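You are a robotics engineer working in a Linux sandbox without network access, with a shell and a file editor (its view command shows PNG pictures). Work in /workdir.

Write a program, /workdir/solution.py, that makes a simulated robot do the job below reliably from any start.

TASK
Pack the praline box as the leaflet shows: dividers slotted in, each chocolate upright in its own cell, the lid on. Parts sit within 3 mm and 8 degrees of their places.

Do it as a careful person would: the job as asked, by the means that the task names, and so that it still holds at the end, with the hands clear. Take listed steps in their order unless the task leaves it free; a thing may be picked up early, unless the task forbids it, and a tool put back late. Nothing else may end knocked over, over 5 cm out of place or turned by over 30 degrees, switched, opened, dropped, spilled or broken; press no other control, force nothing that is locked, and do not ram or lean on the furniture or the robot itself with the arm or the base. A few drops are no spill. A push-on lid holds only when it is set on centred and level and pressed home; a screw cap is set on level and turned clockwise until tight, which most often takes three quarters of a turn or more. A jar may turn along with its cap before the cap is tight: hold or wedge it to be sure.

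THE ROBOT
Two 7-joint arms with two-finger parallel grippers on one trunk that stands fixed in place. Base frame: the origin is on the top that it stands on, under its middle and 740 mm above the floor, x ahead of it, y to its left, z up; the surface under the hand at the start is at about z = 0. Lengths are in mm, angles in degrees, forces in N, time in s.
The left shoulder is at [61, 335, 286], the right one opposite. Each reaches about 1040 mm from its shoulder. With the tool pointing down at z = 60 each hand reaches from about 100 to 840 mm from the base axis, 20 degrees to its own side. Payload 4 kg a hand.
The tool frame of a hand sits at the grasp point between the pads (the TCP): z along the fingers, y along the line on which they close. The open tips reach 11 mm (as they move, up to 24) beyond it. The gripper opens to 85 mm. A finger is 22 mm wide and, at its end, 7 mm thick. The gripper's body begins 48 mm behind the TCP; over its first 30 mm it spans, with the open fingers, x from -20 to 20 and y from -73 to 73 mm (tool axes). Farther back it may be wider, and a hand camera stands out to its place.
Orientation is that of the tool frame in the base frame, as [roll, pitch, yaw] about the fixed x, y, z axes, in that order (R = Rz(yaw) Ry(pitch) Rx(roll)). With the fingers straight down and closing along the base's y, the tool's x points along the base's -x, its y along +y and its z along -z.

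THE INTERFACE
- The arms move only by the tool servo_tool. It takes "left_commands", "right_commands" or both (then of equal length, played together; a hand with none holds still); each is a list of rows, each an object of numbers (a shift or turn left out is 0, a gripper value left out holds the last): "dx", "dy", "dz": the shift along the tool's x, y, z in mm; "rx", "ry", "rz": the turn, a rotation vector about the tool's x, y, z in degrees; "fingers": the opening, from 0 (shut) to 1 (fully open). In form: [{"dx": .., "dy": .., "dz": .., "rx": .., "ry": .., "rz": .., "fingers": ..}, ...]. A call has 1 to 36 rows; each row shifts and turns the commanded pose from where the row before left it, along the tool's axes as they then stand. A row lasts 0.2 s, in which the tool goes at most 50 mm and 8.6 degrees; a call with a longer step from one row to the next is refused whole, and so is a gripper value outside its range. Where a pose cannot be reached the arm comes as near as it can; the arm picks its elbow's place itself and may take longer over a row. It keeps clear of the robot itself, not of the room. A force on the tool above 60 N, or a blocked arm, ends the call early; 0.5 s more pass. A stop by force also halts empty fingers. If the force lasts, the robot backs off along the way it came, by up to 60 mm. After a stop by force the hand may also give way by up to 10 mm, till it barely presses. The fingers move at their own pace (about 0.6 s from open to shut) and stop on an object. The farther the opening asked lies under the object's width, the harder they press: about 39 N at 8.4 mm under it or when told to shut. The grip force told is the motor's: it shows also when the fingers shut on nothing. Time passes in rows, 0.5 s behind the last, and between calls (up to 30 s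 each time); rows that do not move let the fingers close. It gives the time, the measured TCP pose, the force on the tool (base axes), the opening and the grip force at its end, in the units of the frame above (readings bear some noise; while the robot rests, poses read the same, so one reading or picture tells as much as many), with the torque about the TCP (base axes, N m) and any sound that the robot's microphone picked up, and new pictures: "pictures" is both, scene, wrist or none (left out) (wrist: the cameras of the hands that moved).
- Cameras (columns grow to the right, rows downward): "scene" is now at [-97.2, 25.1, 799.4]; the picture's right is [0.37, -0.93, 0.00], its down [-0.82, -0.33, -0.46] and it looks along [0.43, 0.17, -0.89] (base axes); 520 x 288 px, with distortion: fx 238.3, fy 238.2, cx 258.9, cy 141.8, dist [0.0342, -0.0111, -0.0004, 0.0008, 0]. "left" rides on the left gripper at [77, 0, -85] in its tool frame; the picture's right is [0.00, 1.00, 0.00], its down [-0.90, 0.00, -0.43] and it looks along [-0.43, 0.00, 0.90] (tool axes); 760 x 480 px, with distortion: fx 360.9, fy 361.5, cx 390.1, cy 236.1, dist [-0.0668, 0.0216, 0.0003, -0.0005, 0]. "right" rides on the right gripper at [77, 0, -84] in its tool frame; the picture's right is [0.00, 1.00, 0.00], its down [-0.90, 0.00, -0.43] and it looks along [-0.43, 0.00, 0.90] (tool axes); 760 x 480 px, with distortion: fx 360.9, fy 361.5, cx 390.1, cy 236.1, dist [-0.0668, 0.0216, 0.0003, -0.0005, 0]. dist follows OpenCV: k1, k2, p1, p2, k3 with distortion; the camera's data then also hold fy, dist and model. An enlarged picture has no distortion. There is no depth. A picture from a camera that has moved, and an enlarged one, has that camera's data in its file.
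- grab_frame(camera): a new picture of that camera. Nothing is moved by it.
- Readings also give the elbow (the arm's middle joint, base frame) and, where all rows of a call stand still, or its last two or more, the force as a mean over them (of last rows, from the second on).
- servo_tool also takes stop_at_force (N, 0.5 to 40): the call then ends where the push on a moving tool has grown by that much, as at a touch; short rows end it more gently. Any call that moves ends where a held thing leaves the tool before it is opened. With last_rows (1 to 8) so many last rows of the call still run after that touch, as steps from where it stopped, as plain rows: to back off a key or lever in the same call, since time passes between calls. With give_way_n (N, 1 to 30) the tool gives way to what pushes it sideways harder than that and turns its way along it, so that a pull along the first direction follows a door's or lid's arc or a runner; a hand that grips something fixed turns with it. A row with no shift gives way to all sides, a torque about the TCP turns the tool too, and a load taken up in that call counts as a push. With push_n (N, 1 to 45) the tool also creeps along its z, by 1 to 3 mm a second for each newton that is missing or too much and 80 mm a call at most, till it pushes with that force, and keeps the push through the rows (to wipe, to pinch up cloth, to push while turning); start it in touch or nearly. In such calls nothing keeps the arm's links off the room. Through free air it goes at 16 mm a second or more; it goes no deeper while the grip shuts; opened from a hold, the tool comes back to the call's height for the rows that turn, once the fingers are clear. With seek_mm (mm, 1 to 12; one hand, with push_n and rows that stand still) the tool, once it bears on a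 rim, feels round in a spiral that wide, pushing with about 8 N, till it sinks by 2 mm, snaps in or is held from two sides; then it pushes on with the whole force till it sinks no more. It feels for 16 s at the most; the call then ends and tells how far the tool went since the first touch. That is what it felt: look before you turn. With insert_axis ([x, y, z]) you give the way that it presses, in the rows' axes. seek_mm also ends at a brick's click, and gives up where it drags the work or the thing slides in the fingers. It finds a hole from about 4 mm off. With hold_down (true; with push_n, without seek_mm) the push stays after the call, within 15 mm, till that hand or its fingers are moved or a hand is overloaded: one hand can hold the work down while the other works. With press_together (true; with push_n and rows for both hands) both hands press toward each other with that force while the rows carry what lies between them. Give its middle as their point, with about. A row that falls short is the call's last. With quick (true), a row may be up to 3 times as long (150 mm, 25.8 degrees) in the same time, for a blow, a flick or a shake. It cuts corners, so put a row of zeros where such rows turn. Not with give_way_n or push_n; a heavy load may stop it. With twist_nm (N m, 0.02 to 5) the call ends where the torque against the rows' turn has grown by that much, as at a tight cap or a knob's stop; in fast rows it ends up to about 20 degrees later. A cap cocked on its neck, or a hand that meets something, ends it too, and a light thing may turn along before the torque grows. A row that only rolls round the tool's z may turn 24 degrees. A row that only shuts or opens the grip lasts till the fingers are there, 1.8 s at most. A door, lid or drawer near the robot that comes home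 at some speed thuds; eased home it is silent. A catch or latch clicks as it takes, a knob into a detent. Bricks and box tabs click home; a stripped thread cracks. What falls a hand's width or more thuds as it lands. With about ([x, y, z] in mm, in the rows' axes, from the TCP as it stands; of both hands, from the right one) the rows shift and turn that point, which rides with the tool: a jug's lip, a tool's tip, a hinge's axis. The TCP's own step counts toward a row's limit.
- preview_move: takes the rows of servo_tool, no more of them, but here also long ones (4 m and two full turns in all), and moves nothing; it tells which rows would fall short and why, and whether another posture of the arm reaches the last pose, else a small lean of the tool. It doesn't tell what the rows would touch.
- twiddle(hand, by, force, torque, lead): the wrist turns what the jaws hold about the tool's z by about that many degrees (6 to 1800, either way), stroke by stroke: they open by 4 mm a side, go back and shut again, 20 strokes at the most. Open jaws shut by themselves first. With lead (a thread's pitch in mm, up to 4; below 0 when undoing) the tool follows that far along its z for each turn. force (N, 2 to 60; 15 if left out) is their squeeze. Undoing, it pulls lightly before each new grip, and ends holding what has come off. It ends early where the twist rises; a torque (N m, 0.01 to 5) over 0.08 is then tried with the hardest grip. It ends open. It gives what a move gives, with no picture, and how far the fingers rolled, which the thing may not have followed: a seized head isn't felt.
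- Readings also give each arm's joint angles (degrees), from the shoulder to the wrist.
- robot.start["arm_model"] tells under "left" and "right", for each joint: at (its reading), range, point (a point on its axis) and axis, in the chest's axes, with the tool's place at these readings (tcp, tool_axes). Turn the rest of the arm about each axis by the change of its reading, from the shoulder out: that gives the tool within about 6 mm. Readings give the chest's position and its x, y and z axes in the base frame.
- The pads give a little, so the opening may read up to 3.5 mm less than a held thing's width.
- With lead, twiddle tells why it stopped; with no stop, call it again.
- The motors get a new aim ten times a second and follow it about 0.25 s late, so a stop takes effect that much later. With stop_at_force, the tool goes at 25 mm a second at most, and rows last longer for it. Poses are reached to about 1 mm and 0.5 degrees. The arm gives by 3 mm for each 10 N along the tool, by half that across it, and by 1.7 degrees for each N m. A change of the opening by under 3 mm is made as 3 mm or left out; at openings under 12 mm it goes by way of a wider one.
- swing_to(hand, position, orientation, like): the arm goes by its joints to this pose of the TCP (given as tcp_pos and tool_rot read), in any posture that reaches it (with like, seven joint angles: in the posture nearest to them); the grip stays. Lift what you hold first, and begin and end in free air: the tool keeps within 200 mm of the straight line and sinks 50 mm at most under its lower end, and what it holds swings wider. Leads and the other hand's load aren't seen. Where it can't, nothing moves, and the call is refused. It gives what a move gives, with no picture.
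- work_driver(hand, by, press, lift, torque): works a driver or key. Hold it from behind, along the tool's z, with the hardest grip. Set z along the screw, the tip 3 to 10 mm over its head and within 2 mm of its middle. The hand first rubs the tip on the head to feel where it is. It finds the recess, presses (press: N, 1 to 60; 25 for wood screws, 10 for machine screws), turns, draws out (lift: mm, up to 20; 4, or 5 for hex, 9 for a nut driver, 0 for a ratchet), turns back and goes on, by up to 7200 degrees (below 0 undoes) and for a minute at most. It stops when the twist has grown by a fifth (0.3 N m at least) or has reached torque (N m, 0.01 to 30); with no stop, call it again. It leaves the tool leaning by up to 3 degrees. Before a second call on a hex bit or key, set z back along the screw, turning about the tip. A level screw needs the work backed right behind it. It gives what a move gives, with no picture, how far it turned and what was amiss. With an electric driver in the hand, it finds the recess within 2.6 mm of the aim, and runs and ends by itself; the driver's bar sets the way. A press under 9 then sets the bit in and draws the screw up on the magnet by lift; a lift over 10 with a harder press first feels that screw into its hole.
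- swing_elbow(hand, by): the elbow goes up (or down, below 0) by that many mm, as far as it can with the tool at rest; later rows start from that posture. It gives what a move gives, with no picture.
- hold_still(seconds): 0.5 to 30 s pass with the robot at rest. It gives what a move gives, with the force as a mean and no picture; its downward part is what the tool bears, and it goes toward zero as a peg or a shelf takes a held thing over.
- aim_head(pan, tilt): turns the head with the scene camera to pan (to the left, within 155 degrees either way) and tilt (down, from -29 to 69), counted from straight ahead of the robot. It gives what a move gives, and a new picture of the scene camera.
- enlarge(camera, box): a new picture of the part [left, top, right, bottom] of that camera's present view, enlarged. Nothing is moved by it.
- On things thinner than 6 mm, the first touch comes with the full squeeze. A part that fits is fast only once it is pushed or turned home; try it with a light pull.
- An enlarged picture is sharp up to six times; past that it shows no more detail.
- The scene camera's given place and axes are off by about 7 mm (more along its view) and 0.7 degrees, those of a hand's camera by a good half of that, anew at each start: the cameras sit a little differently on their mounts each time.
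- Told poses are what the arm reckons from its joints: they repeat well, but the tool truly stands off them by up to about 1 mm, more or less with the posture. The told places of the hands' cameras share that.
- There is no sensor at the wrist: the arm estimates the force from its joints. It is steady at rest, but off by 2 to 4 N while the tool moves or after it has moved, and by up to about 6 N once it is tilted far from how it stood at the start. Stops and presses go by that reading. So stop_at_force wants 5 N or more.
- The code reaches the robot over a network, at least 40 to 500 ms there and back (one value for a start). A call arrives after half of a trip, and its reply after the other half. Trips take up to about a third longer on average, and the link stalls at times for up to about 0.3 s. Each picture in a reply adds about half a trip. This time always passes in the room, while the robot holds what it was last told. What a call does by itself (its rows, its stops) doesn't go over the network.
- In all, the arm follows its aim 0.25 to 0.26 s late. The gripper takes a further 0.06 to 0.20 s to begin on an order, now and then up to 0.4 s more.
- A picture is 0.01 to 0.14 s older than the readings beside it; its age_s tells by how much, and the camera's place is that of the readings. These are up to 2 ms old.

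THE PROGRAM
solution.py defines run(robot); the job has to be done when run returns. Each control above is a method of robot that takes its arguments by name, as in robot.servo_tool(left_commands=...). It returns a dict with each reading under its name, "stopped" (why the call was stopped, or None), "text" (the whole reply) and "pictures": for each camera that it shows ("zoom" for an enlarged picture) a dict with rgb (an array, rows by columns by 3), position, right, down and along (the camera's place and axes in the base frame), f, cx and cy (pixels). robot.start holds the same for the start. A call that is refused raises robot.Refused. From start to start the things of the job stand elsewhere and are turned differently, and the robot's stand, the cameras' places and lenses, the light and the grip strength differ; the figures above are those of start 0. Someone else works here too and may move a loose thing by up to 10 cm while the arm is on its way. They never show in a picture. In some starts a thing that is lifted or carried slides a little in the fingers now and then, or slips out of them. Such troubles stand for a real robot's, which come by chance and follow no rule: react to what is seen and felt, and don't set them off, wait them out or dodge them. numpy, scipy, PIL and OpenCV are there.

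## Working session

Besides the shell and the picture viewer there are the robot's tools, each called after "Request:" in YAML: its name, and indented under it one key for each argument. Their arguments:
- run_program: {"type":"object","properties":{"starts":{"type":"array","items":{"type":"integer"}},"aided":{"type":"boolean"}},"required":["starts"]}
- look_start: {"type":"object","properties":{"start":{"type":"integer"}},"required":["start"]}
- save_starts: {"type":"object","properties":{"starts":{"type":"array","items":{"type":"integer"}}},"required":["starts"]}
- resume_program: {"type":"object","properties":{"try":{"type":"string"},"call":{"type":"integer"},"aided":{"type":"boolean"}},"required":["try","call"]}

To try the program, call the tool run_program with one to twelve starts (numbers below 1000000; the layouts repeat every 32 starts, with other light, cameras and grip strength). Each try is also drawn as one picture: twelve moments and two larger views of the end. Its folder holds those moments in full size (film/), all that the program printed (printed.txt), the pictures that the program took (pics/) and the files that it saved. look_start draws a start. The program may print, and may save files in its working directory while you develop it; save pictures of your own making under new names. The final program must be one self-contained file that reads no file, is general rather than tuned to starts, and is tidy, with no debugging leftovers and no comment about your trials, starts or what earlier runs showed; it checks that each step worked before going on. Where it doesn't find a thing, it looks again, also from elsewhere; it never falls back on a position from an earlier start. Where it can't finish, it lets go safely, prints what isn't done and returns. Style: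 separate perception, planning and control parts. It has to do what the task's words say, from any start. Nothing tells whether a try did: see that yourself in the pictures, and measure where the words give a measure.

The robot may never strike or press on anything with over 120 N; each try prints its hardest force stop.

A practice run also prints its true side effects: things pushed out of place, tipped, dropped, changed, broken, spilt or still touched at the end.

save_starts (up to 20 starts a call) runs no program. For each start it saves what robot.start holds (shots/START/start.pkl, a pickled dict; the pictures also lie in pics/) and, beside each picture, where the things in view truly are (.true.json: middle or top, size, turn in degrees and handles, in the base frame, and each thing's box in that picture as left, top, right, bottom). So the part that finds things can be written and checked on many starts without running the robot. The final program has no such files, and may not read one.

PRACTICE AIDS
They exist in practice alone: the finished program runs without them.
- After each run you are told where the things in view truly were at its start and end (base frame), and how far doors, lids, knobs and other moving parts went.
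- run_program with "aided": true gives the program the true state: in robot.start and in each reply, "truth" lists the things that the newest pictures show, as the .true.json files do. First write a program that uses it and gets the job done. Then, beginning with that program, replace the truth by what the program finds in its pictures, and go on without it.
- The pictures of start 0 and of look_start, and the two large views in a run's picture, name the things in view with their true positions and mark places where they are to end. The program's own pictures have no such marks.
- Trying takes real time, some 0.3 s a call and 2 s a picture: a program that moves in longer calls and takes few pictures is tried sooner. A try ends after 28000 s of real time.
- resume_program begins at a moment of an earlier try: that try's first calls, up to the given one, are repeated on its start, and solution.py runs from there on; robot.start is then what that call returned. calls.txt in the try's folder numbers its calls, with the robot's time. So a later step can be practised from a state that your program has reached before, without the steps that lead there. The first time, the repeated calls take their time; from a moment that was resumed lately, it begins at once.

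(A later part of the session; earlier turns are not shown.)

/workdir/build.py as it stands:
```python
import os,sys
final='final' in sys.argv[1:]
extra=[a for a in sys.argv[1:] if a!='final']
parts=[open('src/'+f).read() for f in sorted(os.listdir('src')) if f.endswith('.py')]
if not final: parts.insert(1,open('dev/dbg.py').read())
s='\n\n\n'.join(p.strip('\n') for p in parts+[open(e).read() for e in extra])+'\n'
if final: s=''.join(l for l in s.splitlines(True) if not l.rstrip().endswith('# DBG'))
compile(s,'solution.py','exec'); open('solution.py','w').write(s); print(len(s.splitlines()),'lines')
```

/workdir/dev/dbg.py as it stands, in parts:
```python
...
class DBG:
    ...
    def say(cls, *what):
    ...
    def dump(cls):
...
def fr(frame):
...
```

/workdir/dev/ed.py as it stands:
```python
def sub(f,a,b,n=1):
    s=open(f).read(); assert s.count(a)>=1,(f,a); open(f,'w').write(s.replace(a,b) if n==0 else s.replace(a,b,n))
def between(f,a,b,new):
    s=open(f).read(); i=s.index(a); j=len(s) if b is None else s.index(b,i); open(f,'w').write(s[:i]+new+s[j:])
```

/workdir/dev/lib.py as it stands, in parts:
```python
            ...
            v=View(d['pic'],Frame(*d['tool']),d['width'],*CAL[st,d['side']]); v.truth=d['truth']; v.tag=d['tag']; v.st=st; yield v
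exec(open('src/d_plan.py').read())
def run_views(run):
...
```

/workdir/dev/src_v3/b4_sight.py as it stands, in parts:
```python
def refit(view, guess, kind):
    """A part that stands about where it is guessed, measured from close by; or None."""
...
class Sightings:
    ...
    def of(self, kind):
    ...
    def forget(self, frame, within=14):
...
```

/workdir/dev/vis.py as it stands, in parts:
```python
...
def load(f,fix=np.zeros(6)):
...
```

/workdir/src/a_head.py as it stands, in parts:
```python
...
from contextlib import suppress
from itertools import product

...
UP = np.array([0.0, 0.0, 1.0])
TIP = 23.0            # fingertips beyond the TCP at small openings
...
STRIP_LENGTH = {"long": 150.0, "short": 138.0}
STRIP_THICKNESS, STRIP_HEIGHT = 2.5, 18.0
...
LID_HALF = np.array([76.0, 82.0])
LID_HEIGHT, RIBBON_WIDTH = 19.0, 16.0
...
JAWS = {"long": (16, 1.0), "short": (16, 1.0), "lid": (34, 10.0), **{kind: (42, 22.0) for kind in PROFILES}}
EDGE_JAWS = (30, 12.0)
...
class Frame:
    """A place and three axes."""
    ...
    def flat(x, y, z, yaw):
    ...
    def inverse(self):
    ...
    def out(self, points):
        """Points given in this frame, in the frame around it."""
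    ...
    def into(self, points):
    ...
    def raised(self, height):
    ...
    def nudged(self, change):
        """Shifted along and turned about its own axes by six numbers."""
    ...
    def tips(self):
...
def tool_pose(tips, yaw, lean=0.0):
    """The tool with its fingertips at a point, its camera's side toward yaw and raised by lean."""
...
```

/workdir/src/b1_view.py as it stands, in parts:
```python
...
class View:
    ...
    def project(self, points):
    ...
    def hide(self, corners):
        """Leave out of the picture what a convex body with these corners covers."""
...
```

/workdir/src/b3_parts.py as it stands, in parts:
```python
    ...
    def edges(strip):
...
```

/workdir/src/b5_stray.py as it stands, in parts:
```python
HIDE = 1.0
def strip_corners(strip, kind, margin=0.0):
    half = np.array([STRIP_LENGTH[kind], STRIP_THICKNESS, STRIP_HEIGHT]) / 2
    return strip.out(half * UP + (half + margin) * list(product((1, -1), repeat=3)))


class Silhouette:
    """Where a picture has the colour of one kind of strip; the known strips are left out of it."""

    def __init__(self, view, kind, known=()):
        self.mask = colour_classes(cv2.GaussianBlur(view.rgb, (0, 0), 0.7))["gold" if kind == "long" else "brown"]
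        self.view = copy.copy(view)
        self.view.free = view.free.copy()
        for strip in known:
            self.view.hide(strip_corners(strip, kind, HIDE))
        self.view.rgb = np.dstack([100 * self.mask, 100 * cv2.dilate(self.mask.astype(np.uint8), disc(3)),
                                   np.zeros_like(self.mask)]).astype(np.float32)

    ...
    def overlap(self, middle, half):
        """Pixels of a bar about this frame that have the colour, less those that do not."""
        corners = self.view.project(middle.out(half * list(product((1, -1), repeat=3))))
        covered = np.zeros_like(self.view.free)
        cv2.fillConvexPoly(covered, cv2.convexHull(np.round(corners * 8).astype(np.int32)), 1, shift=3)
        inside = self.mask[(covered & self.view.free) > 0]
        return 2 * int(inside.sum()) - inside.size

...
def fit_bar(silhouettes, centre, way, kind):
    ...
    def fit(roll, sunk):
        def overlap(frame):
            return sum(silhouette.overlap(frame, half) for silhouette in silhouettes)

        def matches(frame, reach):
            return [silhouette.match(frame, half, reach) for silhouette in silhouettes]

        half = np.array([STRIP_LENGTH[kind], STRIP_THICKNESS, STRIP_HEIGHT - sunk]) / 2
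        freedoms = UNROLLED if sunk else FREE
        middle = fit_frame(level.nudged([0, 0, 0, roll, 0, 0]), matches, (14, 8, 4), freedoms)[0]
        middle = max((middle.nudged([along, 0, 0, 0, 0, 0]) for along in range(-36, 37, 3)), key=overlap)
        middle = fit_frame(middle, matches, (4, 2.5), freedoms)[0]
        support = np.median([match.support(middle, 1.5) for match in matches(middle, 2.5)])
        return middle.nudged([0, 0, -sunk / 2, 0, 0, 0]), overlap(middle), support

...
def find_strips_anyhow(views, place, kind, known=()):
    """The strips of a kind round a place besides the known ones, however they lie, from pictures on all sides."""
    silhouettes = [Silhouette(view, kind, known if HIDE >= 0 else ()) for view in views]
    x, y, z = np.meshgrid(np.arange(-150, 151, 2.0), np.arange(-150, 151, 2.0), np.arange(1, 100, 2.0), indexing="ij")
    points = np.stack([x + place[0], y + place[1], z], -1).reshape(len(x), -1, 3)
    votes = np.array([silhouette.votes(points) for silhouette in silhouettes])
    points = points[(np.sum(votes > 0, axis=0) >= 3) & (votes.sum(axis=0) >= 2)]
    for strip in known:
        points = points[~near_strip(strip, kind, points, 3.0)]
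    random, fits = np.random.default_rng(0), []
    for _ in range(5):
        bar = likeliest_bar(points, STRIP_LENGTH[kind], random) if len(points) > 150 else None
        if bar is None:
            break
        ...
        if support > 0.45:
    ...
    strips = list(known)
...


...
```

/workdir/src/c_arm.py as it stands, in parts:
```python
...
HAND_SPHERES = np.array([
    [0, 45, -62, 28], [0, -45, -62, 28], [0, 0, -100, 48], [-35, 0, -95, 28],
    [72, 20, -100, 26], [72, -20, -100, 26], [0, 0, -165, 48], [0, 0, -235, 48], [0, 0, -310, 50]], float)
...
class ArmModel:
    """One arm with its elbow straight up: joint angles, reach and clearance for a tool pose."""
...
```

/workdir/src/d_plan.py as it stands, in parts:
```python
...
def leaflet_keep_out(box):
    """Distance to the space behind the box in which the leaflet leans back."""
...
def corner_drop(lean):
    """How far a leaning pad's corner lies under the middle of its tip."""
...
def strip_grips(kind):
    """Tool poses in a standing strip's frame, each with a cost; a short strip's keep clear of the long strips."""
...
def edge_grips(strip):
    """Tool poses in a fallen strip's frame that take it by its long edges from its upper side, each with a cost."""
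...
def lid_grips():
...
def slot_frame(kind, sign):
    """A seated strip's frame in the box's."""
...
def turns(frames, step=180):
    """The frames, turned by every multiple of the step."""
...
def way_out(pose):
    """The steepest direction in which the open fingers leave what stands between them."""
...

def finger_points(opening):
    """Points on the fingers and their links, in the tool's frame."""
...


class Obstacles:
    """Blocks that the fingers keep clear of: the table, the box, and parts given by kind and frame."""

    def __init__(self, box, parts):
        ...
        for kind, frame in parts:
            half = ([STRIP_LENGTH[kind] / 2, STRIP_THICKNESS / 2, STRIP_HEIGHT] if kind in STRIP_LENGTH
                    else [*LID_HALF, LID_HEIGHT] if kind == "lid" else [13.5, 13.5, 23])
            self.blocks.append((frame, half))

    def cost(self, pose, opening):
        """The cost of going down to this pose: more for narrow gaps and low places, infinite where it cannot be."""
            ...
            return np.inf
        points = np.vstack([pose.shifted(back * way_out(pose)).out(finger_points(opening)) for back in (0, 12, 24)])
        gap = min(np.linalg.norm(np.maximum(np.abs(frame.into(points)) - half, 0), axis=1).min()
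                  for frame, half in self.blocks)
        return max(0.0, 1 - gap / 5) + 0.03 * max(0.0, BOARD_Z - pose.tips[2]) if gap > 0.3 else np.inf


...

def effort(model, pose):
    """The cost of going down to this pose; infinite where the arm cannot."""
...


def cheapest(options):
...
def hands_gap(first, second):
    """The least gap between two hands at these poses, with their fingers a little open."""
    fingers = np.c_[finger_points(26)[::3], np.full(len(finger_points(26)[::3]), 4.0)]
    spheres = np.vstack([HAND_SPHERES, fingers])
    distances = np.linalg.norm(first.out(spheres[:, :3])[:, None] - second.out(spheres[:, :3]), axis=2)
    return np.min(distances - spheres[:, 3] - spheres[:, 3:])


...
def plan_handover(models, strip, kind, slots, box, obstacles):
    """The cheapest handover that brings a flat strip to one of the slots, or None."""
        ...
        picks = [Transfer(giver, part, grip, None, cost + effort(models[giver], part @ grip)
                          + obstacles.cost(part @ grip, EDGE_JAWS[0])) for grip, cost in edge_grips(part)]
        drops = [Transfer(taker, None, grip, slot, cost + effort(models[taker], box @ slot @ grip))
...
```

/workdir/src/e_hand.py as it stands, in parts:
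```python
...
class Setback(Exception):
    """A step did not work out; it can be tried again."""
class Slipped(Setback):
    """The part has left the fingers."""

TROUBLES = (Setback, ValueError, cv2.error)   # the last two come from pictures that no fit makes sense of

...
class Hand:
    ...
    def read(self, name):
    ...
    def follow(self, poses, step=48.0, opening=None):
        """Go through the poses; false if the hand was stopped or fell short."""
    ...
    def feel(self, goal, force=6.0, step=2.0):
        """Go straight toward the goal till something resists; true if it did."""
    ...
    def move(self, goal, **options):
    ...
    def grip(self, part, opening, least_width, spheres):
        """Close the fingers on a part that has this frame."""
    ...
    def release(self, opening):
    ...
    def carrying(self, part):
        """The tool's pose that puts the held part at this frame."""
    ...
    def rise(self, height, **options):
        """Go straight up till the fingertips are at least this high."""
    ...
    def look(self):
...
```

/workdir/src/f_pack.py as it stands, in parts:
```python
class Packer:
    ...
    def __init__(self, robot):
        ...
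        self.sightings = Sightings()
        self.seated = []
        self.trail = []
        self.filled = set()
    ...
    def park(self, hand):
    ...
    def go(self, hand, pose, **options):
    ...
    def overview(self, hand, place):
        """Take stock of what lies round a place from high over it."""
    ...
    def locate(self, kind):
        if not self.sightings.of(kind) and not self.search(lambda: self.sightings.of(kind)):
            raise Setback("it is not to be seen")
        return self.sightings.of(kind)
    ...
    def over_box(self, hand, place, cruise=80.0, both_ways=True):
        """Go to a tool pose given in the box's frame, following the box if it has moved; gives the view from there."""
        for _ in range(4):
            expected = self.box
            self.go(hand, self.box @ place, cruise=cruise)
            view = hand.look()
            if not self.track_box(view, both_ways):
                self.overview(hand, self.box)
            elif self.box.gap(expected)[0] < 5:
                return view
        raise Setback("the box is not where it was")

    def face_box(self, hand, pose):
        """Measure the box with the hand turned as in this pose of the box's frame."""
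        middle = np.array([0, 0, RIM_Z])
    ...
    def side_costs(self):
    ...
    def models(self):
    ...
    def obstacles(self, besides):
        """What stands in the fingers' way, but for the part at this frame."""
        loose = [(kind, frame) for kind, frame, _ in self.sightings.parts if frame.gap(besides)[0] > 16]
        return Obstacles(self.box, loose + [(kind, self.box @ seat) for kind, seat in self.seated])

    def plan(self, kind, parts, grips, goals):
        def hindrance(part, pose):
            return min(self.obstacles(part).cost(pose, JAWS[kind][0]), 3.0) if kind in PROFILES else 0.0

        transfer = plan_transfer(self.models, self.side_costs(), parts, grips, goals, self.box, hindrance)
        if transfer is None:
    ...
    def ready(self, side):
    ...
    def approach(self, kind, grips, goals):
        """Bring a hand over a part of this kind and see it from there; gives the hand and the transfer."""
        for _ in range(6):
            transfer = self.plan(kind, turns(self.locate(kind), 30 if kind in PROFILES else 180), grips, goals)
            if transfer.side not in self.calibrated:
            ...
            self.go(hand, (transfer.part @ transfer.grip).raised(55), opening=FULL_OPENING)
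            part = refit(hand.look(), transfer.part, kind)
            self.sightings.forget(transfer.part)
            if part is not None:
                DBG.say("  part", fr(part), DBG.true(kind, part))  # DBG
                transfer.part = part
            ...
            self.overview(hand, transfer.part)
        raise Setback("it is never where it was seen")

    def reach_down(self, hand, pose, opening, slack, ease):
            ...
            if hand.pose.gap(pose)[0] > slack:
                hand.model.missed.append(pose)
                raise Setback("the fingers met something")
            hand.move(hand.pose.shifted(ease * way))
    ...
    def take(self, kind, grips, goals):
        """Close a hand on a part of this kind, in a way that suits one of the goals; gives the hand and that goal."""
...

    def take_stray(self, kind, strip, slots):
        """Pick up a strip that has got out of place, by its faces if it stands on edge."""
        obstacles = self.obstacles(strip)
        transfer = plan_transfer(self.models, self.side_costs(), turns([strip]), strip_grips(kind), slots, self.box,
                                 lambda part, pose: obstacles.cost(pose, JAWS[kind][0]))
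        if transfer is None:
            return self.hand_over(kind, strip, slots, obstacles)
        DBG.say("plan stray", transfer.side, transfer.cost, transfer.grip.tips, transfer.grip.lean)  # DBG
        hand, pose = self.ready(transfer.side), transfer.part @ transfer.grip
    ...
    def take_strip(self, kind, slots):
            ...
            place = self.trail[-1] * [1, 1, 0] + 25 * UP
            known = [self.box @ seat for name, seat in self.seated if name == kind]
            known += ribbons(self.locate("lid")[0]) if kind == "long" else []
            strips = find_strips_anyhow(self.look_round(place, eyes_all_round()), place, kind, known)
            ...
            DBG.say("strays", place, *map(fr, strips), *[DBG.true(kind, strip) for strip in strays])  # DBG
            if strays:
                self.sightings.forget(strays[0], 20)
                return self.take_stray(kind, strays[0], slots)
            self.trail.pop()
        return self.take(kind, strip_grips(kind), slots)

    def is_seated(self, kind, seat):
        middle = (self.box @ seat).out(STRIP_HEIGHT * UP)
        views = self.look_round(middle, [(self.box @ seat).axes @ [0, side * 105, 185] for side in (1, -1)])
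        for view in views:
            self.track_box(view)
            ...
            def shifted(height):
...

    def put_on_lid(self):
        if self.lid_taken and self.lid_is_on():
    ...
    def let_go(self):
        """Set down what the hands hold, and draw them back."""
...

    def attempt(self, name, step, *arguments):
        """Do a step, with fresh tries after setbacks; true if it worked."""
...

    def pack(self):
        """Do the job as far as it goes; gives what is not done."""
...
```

```bash
cd /workdir; python3 - <<'E'
exec(open('dev/ed.py').read())
f='src/b5_stray.py'
between(f,'HIDE = 1.0','class Silhouette','''def strip_half(kind):
    return np.array([STRIP_LENGTH[kind], STRIP_THICKNESS, STRIP_HEIGHT]) / 2


def corners(half):
    return half * np.array(list(product((1, -1), repeat=3)))


''')
sub(f,'self.view.hide(strip_corners(strip, kind, HIDE))','self.view.hide(strip.out(corners(strip_half(kind) + 1) + STRIP_HEIGHT / 2 * UP))')
sub(f,'Silhouette(view, kind, known if HIDE >= 0 else ())','Silhouette(view, kind, known)')
sub(f,'''        corners = self.view.project(middle.out(half * list(product((1, -1), repeat=3))))
''','''        outline = self.view.project(middle.out(corners(half)))
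''')
sub(f,'np.round(corners * 8)','np.round(outline * 8)')
sub(f,'''        half = np.array([STRIP_LENGTH[kind], STRIP_THICKNESS, STRIP_HEIGHT - sunk]) / 2
''','''        half = strip_half(kind) - sunk / 2 * UP
''')
sub(f,'''    half = np.array([STRIP_LENGTH[kind], STRIP_THICKNESS, STRIP_HEIGHT]) / 2
    return np.all(np.abs(strip.into(points) - half * UP) < half + margin, axis=-1)''','''    return np.all(np.abs(strip.into(points) - STRIP_HEIGHT / 2 * UP) < strip_half(kind) + margin, axis=-1)''')

f='src/d_plan.py'
sub(f,'''    def cost(self, pose, opening):''','''    def gap(self, points):
        return min(np.linalg.norm(np.maximum(np.abs(frame.into(points)) - half, 0), axis=1).min()
                   for frame, half in self.blocks)

    def cost(self, pose, opening):''')
sub(f,'''        points = np.vstack([pose.shifted(back * way_out(pose)).out(finger_points(opening)) for back in (0, 12, 24)])
        gap = min(np.linalg.norm(np.maximum(np.abs(frame.into(points)) - half, 0), axis=1).min()
                  for frame, half in self.blocks)
''','''        points = pose.out(finger_points(opening))
        gap = self.gap(np.vstack([points + back * way_out(pose) for back in (0, 12, 24)]))
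''')
sub(f,'''def effort(model, pose):''','''class Slide:
    """A way to move a strip with the shut fingers pressed on it: the arm, the tool's pose, and the shift."""

    def __init__(self, side, pose, shift, cost):
        self.side, self.pose, self.shift, self.cost = side, pose, shift, cost


def effort(model, pose):''')
s=open(f).read().rstrip('\n')+'''


def trouble_to_take(models, strip, kind, obstacles):
    """The least cost at which a hand gets at a strip, by its faces or by its edges."""
    grips = [(part @ grip, cost, JAWS[kind][0]) for part in turns([strip]) for grip, cost in strip_grips(kind)]
    grips += [(strip @ grip, cost, EDGE_JAWS[0]) for grip, cost in edge_grips(strip)]
    costs = [(cost + obstacles.cost(pose, opening), pose) for pose, cost, opening in grips]
    return min((cost + effort(model, pose) for cost, pose in costs if np.isfinite(cost) for model in models.values()),
               default=np.inf)


def plan_slide(models, side_costs, strip, kind, obstacles):
    """The cheapest slide after which a hemmed-in strip is clearly easier to take, or None."""
    before = trouble_to_take(models, strip, kind, obstacles)
    if before < 1.0:
        return None
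    level = Frame.flat(*strip.out(STRIP_HEIGHT / 2 * UP), strip.yaw)
    body = strip.out([[x * (STRIP_LENGTH[kind] / 2 - 3), 0, z] for x in np.linspace(-1, 1, 61) for z in (3, 15)]) + 2 * UP
    presses = [(level @ tool_pose([0, aside, 2 + corner_drop(lean)], yaw, lean), 0.04 * abs(aside) + 0.03 * abs(lean))
               for aside in (0, 4, -4, 8, -8) for yaw in (0, 90, 180, 270) for lean in (0, 10, -10, 20, -20)]
    options = []
    for sign, step in product((1, -1), ([0, 14, 0], [0, 26, 0], [50, 0, 0], [70, 0, 0])):
        shift = sign * level.axes @ step
        if obstacles.gap(np.vstack([body + share * shift for share in np.linspace(0.2, 1, 13)])) == 0:
            continue
        after = trouble_to_take(models, strip.shifted(shift), kind, obstacles)
        for pose, cost in presses if after < before - 0.4 else []:
            poses = [pose.shifted(share * shift) for share in (0, 0.5, 1)]
            cost += 2 * after + 0.004 * max(step) + max(obstacles.cost(there, 0.0) for there in poses)
            options += [Slide(side, pose, shift, cost + side_costs[side] + max(effort(model, there) for there in poses))
                        for side, model in models.items() if np.isfinite(cost)]
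    return cheapest(options)


def lid_shift(lid, place):
    """The shift that takes the lid out of the fingers' way at a place beside it, or None if there is no need."""
    local = lid.into(place)[:2]
    beyond = np.append(local - np.clip(local, -LID_HALF, LID_HALF), 0)
    gap = np.linalg.norm(beyond)
    return -(28 - gap) / gap * (lid.axes @ beyond) * [1, 1, 0] if 0 < gap < 22 else None
'''
open(f,'w').write(s)

f='src/e_hand.py'
sub(f,'''TROUBLES =''','''class Missing(Setback):
    """The part is not found standing where it was looked for."""


class Hindered(Setback):
    """The open fingers have met something on their way down to a place."""

    def __init__(self, place):
        super().__init__("the fingers met something")
        self.place = place


TROUBLES =''')

f='src/f_pack.py'
sub(f,'''        self.seated = []
''','''        self.standing = []
        self.seated = []
''')
sub(f,'raise Setback("it is not to be seen")','raise Missing("it is not to be seen")')
sub(f,'raise Setback("it is never where it was seen")','raise Missing("it is never where it was seen")')
sub(f,'''        loose = [(kind, frame) for kind, frame, _ in self.sightings.parts if frame.gap(besides)[0] > 16]
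        return Obstacles(self.box, loose + [(kind, self.box @ seat) for kind, seat in self.seated])
''','''        loose = [(kind, frame) for kind, frame, _ in self.sightings.parts
                 if kind not in STRIP_LENGTH and frame.gap(besides)[0] > 16]
        return Obstacles(self.box, loose + self.fixed_strips())

    def fixed_strips(self):
        """Kind and frame of the strips in the board's grooves and in the box's slots."""
        return self.standing + [(kind, self.box @ seat) for kind, seat in self.seated]
''')
sub(f,'''        for _ in range(6):
            transfer = self.plan(kind,''','''        for _ in range(4):
            transfer = self.plan(kind,''')
sub(f,'''            part = refit(hand.look(), transfer.part, kind)
            self.sightings.forget(transfer.part)
            if part is not None:
''','''            view = hand.look()
            part = refit(view, transfer.part, kind)
            self.sightings.forget(transfer.part)
            if kind in STRIP_LENGTH:
                others = [(name, refit(view, frame, name)) for name in STRIP_LENGTH for frame in self.sightings.of(name)]
                self.standing = [(name, frame) for name, frame in others if frame is not None]
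                DBG.say("  standing", len(others), *[fr(frame) for _, frame in self.standing])  # DBG
            if part is not None:
''')
sub(f,'''                hand.model.missed.append(pose)
                raise Setback("the fingers met something")''','''                hand.model.missed.append(pose)
                raise Hindered(pose.tips)''')
sub(f,'''        obstacles = self.obstacles(strip)
        transfer =''','''        obstacles = self.obstacles(strip)
        slide = plan_slide(self.models, self.side_costs(), strip, kind, obstacles)
        if slide is not None:
            self.slide_strip(slide)
            raise Setback("it lay hemmed in and had to be slid clear")
        transfer =''')
sub(f,'''    def take_stray(self, kind, strip, slots):''','''    def slide_strip(self, slide):
        DBG.say("plan slide", slide.side, slide.cost, fr(slide.pose), slide.shift)  # DBG
        hand = self.ready(slide.side)
        self.go(hand, slide.pose.raised(45), cruise=110, opening=0.0)
        hand.move(slide.pose.raised(18), step=9)
        if hand.feel(slide.pose.raised(-7), 6.0):
            DBG.say("  touch", hand.pose.origin - slide.pose.origin, hand.read("ft_force"))  # DBG
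            hand.move(hand.pose.raised(-1.5))
            DBG.say("  press", hand.pose.origin - slide.pose.origin, hand.read("ft_force"))  # DBG
            hand.feel(hand.aim.shifted(slide.shift), 15.0, step=4.0)
            DBG.say("  slid", hand.pose.origin - slide.pose.origin, hand.read("ft_force"))  # DBG
        hand.rise(hand.aim.tips[2] + 25, step=8)
        self.trail.append(hand.aim.tips)

    def take_stray(self, kind, strip, slots):''')
sub(f,'''            known = [self.box @ seat for name, seat in self.seated if name == kind]
''','''            known = [strip for name, strip in self.fixed_strips() if name == kind]
''')
sub(f,'''            if strays:
                self.sightings.forget(strays[0], 20)
                return self.take_stray(kind, strays[0], slots)
            self.trail.pop()
        return self.take(kind, strip_grips(kind), slots)
''','''            if strays:
                self.sightings.forget(strays[0], 20)
                return self.take_stray(kind, strays[0], slots)
            self.trail.pop()
        try:
            return self.take(kind, strip_grips(kind), slots)
        except Missing:
            self.trail = [self.box.origin] + [strip.origin for strip in self.sightings.of(kind)]
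            raise
''')
sub(f,'''    def put_on_lid(self):''','''    def move_lid_from(self, place):
        """Set the lid back a little if it has got too near to a place where the fingers have to go."""
        for lid in self.sightings.of("lid")[:1]:
            shift = lid_shift(lid, place)
            if shift is not None:
                DBG.say("plan lid shift", shift)  # DBG
                hand, _ = self.take("lid", lid_grips(), turns([self.box.inverse() @ lid.shifted(shift)]))
                goal = hand.aim.shifted(shift)
                hand.follow([hand.aim.raised(6), goal.raised(6)], step=4)
                hand.feel(goal.raised(-2))
                self.sightings.parts.append(("lid", hand.part, 0.0))
                self.let_go()

    def put_on_lid(self):''')
between(f,'    def attempt(self','    def pack(self','''    def recover(self, trouble):
        """Free the hands, see how things lie now, and make room where that was lacking."""
        self.let_go()
        hand = self.hands[self.working]
        self.overview(hand, hand.aim)
        DBG.dump()  # DBG
        if isinstance(trouble, Hindered):
            self.move_lid_from(trouble.place)

    def attempt(self, name, step, *arguments):
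        """Do a step, with fresh tries after setbacks; true if it worked."""
        for _ in range(8):
            try:
                step(*arguments)
                return True
            except TROUBLES as trouble:
                print(f"{name}: {trouble}")
                DBG.say("SETBACK", name, trouble)  # DBG
                with suppress(*TROUBLES):
                    self.recover(trouble)
        return False

''')
E
grep -n "def let_go" -A16 src/f_pack.py
```

```text
529:    def let_go(self):
530-        """Set down what the hands hold, and draw them back."""
531-        for hand in sorted(self.hands.values(), key=lambda hand: hand.side == self.working):
532-            with suppress(Setback):
533-                if hand.side != self.working and hand.aim.gap(parking_pose(hand.model))[0] > 20:
534-                    hand.back_off(60)
535-                    self.park(hand)
536-                if hand.hold is not None:
537-                    self.put_back(hand)
538-            if hand.side == self.working:
539-                hand.release(max(hand.width + 5, 14))
540-                hand.rise(100)
541-
542-    def recover(self, trouble):
543-        """Free the hands, see how things lie now, and make room where that was lacking."""
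544-        self.let_go()
545-        hand = self.hands[self.working]
```

```bash
cd /workdir; python3 - <<'E'
exec(open('dev/ed.py').read())
sub('src/f_pack.py','''                self.sightings.parts.append(("lid", hand.part, 0.0))
                self.let_go()
''','''                self.sightings.parts.append(("lid", hand.part, 0.0))
                hand.release(JAWS["lid"][0])
                hand.rise(100)
''')
E
cat > dev/x21.py <<'E'
class Dropper(Packer):
    def get_ready(self):
        super().get_ready()
        if self.rng.random() < 0.5:
            old = self.locate("lid")[0]
            strip = self.locate("short")[0]
            hand, _ = self.take("lid", lid_grips(), turns([self.box.inverse() @ old]))
            lid = hand.part
            way = lid.axes[:, 0] * np.sign(lid.into(strip.origin)[0])
            shift = way * self.rng.choice([14, 18, 21])
            goal = hand.aim.shifted(shift)
            hand.follow([hand.aim.raised(6), goal.raised(6)], step=4)
            hand.feel(goal.raised(-2))
            hand.release(34)
            hand.rise(100)
            DBG.say("FALL lid shifted", shift)
            self.sightings.parts.append(("lid", old, 0.9))

    def insert_strip(self, hand, kind, slot):
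        key = (kind, len(self.seated))
        if key not in self.dropped and len(self.seated) < 3:
            self.dropped.add(key)
            hand.move(hand.aim.raised(14), step=7)
            hand.move(hand.aim.raised(self.rng.choice([8, 20])), step=7)
            way = hand.part.axes[:, 1] * np.sign(hand.part.into(self.locate("lid")[0].origin)[1])
            aside = self.rng.choice([10, 14, 18, 44, 50])
            hand.move(hand.aim.shifted(aside * way + hand.part.axes[:, 0] * self.rng.uniform(-8, 8)))
            roll = self.rng.choice([-25, 25])
            hand.move(hand.carrying(hand.part.nudged([0, 0, 0, roll, 0, 0])))
            DBG.say("FALL", kind, aside, roll, fr(hand.part))
            hand.release(30)
            raise Slipped("test drop")
        self.dropped.add(key)
        super().insert_strip(hand, kind, slot)

    def fill_cell(self, cell):
        pass

    def centre_praline(self, cell):
        pass


def run(robot):
    p = Dropper(robot)
    p.dropped = set()
    p.rng = np.random.default_rng(int(abs(robot.start["left_tcp_pos"][0] * 1000 + robot.start["right_tcp_pos"][1] * 77)))
    print("undone", p.pack())
    p.park(p.hands[p.working])
E
python3 build.py dev/x21.py
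cat > dev/t44.py <<'E'
exec(open('dev/lib.py').read())
import time
S=pickle.load(open('runs/030_start181/start.pkl','rb'))
models={s:ArmModel(S,s) for s in('left','right')}
box=Frame.flat(325,-215,0,0)
for m in models.values(): m.keep_out=leaflet_keep_out(box)
lid=Frame.flat(344,121,20,-3)
def flat(x,y,yaw): return Frame.flat(x,y,21.25,yaw).nudged([0,0,0,90,0,0]).nudged([0,0,-9,0,0,0])
st=[('short',Frame.flat(242,126,13,87)),('short',Frame.flat(209,127,13,87))]
for kind,strip,standing in (('short',flat(229,119,86),st[:1]),('long',flat(225,125,87),st),('long',flat(196,125,87),st),('long',flat(180,125,87),st),('short',flat(255,119,87),st[:1])):
    ob=Obstacles(box,[('lid',lid)]+standing); t0=time.time()
    print(trouble_to_take(models,strip,kind,ob))
    s=plan_slide(models,{'left':0,'right':0},strip,kind,ob)
    print(s and (s.side,fr(s.pose),s.shift.round(),s.cost),time.time()-t0)
    if s: strip=strip.shifted(s.shift)
    h=plan_handover(models,strip,kind,turns([slot_frame(kind,1)]),box,ob); print('   ',h and (h.give.side,h.give.cost,h.give.grip.tips.round(),h.cost),time.time()-t0)
print(lid_shift(lid,np.array([258,126,22.])),lid_shift(lid,np.array([242,126,22.])))
E
python3 dev/t44.py
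```

```text
2190 lines
0.8120186603146194
None 0.0651237964630127
    ('right', np.float64(1.0854184462414393), array([-42.,   0.,   9.]), np.float64(2.1272831586333707)) 0.8060731887817383
inf
('right', '(225.0 125.0 46.2 | 180.0 0.0 177.0)', array([ 3., 50.,  0.]), np.float64(1.2734511062881904)) 0.7678143978118896
    ('right', 0.42, array([-42.,   0.,   9.]), np.float64(1.4618647123919315)) 1.7086315155029297
0.8255024078647172
None 0.09833073616027832
    ('right', np.float64(1.2455024078647172), array([42.,  0.,  9.]), np.float64(2.285666325579454)) 1.0596065521240234
0.9211169190793536
None 0.1013181209564209
    ('right', np.float64(1.3411169190793537), array([42.,  0.,  9.]), np.float64(2.3812808367940903)) 1.068047285079956
inf
('right', '(255.0 119.0 46.2 | 180.0 0.0 177.0)', array([ -3., -50.,   0.]), np.float64(1.8202928708979917)) 0.5865600109100342
    ('left', 0.42, array([-42.,   0.,   9.]), np.float64(0.5730848890349698)) 1.2969226837158203
[17.83 -0.93 -0.  ] None
```

```bash
cd /workdir; python3 - <<'E'
exec(open('dev/ed.py').read())
f='src/d_plan.py'
between(f,'def finger_points(opening):','class Obstacles','''def finger_points(opening, closed):
    """Points on the fingers and their links, and on their tips' way as they close, in the tool's frame."""
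    section = [(out, max(0.0, 0.75 * (out - 7.5))) for out in np.arange(15.5, (closed - opening) / 2 - 1, -2.0)]
    section += [(0, 9), (0, 20), (8, 20), (16, 13), (16, 20), (0, 35), (18, 35)]
    return np.array([[x, side * (opening / 2 + out), TIP - back]
                     for x in np.linspace(-11, 11, 11) for out, back in section for side in (1, -1)])


''')
sub(f,'''            half = ([STRIP_LENGTH[kind] / 2, STRIP_THICKNESS / 2, STRIP_HEIGHT] if kind in STRIP_LENGTH
                    else [*LID_HALF, LID_HEIGHT] if kind''','''            half = ([STRIP_LENGTH[kind] / 2, STRIP_THICKNESS / 2, STRIP_HEIGHT - 1] if kind in STRIP_LENGTH
                    else [*LID_HALF, LID_HEIGHT - 2] if kind''')
sub(f,'def cost(self, pose, opening):','def cost(self, pose, jaws):')
sub(f,'points = pose.out(finger_points(opening))','points = pose.out(finger_points(*jaws))')
sub(f,'''    fingers = np.c_[finger_points(26)[::3], np.full(len(finger_points(26)[::3]), 4.0)]
    spheres = np.vstack([HAND_SPHERES, fingers])
''','''    fingers = finger_points(26, 26)[::7]
    spheres = np.vstack([HAND_SPHERES, np.c_[fingers, np.full(len(fingers), 4.0)]])
''')
sub(f,'obstacles.cost(part @ grip, EDGE_JAWS[0])','obstacles.cost(part @ grip, EDGE_JAWS)')
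sub(f,'cost, JAWS[kind][0]) for part','cost, JAWS[kind]) for part')
sub(f,'cost, EDGE_JAWS[0]) for grip','cost, EDGE_JAWS) for grip')
sub(f,'obstacles.cost(pose, opening), pose) for pose, cost, opening in grips]','obstacles.cost(pose, jaws), pose) for pose, cost, jaws in grips]')
sub(f,'obstacles.cost(there, 0.0)','obstacles.cost(there, (0, 0))')
f='src/f_pack.py'
sub(f,'.cost(pose, JAWS[kind][0])','.cost(pose, JAWS[kind])',0)
E
sed -i 's/def finger_points(opening, closed):/from functools import cache\n@cache\ndef finger_points(opening, closed):/' src/d_plan.py; python3 dev/t44.py; sed -i '/^from functools import cache$/d' src/d_plan.py; sed -i 's/^from itertools import product$/from functools import cache\nfrom itertools import product/' src/a_head.py; python3 dev/t44.py | tail -3
```

```text
inf
('right', '(221.0 119.6 46.2 | 180.0 0.0 176.0)', array([-26.,   2.,   0.]), 0.42400000000000004) 1.035599708557129
    ('right', 0.42, array([42.,  0.,  9.]), np.float64(1.4601639177147367)) 1.7212333679199219
inf
('right', '(225.0 125.0 46.2 | 180.0 0.0 177.0)', array([ 3., 50.,  0.]), np.float64(1.2734511062881901)) 0.77288818359375
    ('right', 0.42, array([-42.,   0.,   9.]), np.float64(1.4618647123919315)) 1.7011282444000244
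inf
('right', '(192.0 125.2 46.2 | 180.0 0.0 177.0)', array([-26.,   1.,   0.]), np.float64(0.33849759213529074)) 1.2399210929870605
    ('right', 0.42, array([42.,  0.,  9.]), np.float64(1.4601639177147367)) 2.2490234375
inf
('right', '(180.0 125.0 46.2 | 180.0 0.0 87.0)', array([-14.,   1.,   0.]), 0.056) 2.2101731300354004
    ('right', 0.42, array([42.,  0.,  9.]), np.float64(1.4601639177147367)) 3.2069082260131836
inf
('right', '(255.0 119.0 46.2 | 180.0 0.0 177.0)', array([ -3., -50.,   0.]), np.float64(1.8202928708979917)) 0.625091552734375
    ('left', 0.42, array([-42.,   0.,   9.]), np.float64(0.5730848890349698)) 1.404679775238037
[17.83 -0.93 -0.  ] None
('right', '(255.0 119.0 46.2 | 180.0 0.0 177.0)', array([ -3., -50.,   0.]), np.float64(1.8202928708979917)) 0.617149829864502
    ('left', 0.42, array([-42.,   0.,   9.]), np.float64(0.5730848890349698)) 1.3508458137512207
[17.83 -0.93 -0.  ] None
```

```bash
cd /workdir; python3 build.py dev/x21.py
```

```text
2193 lines
```

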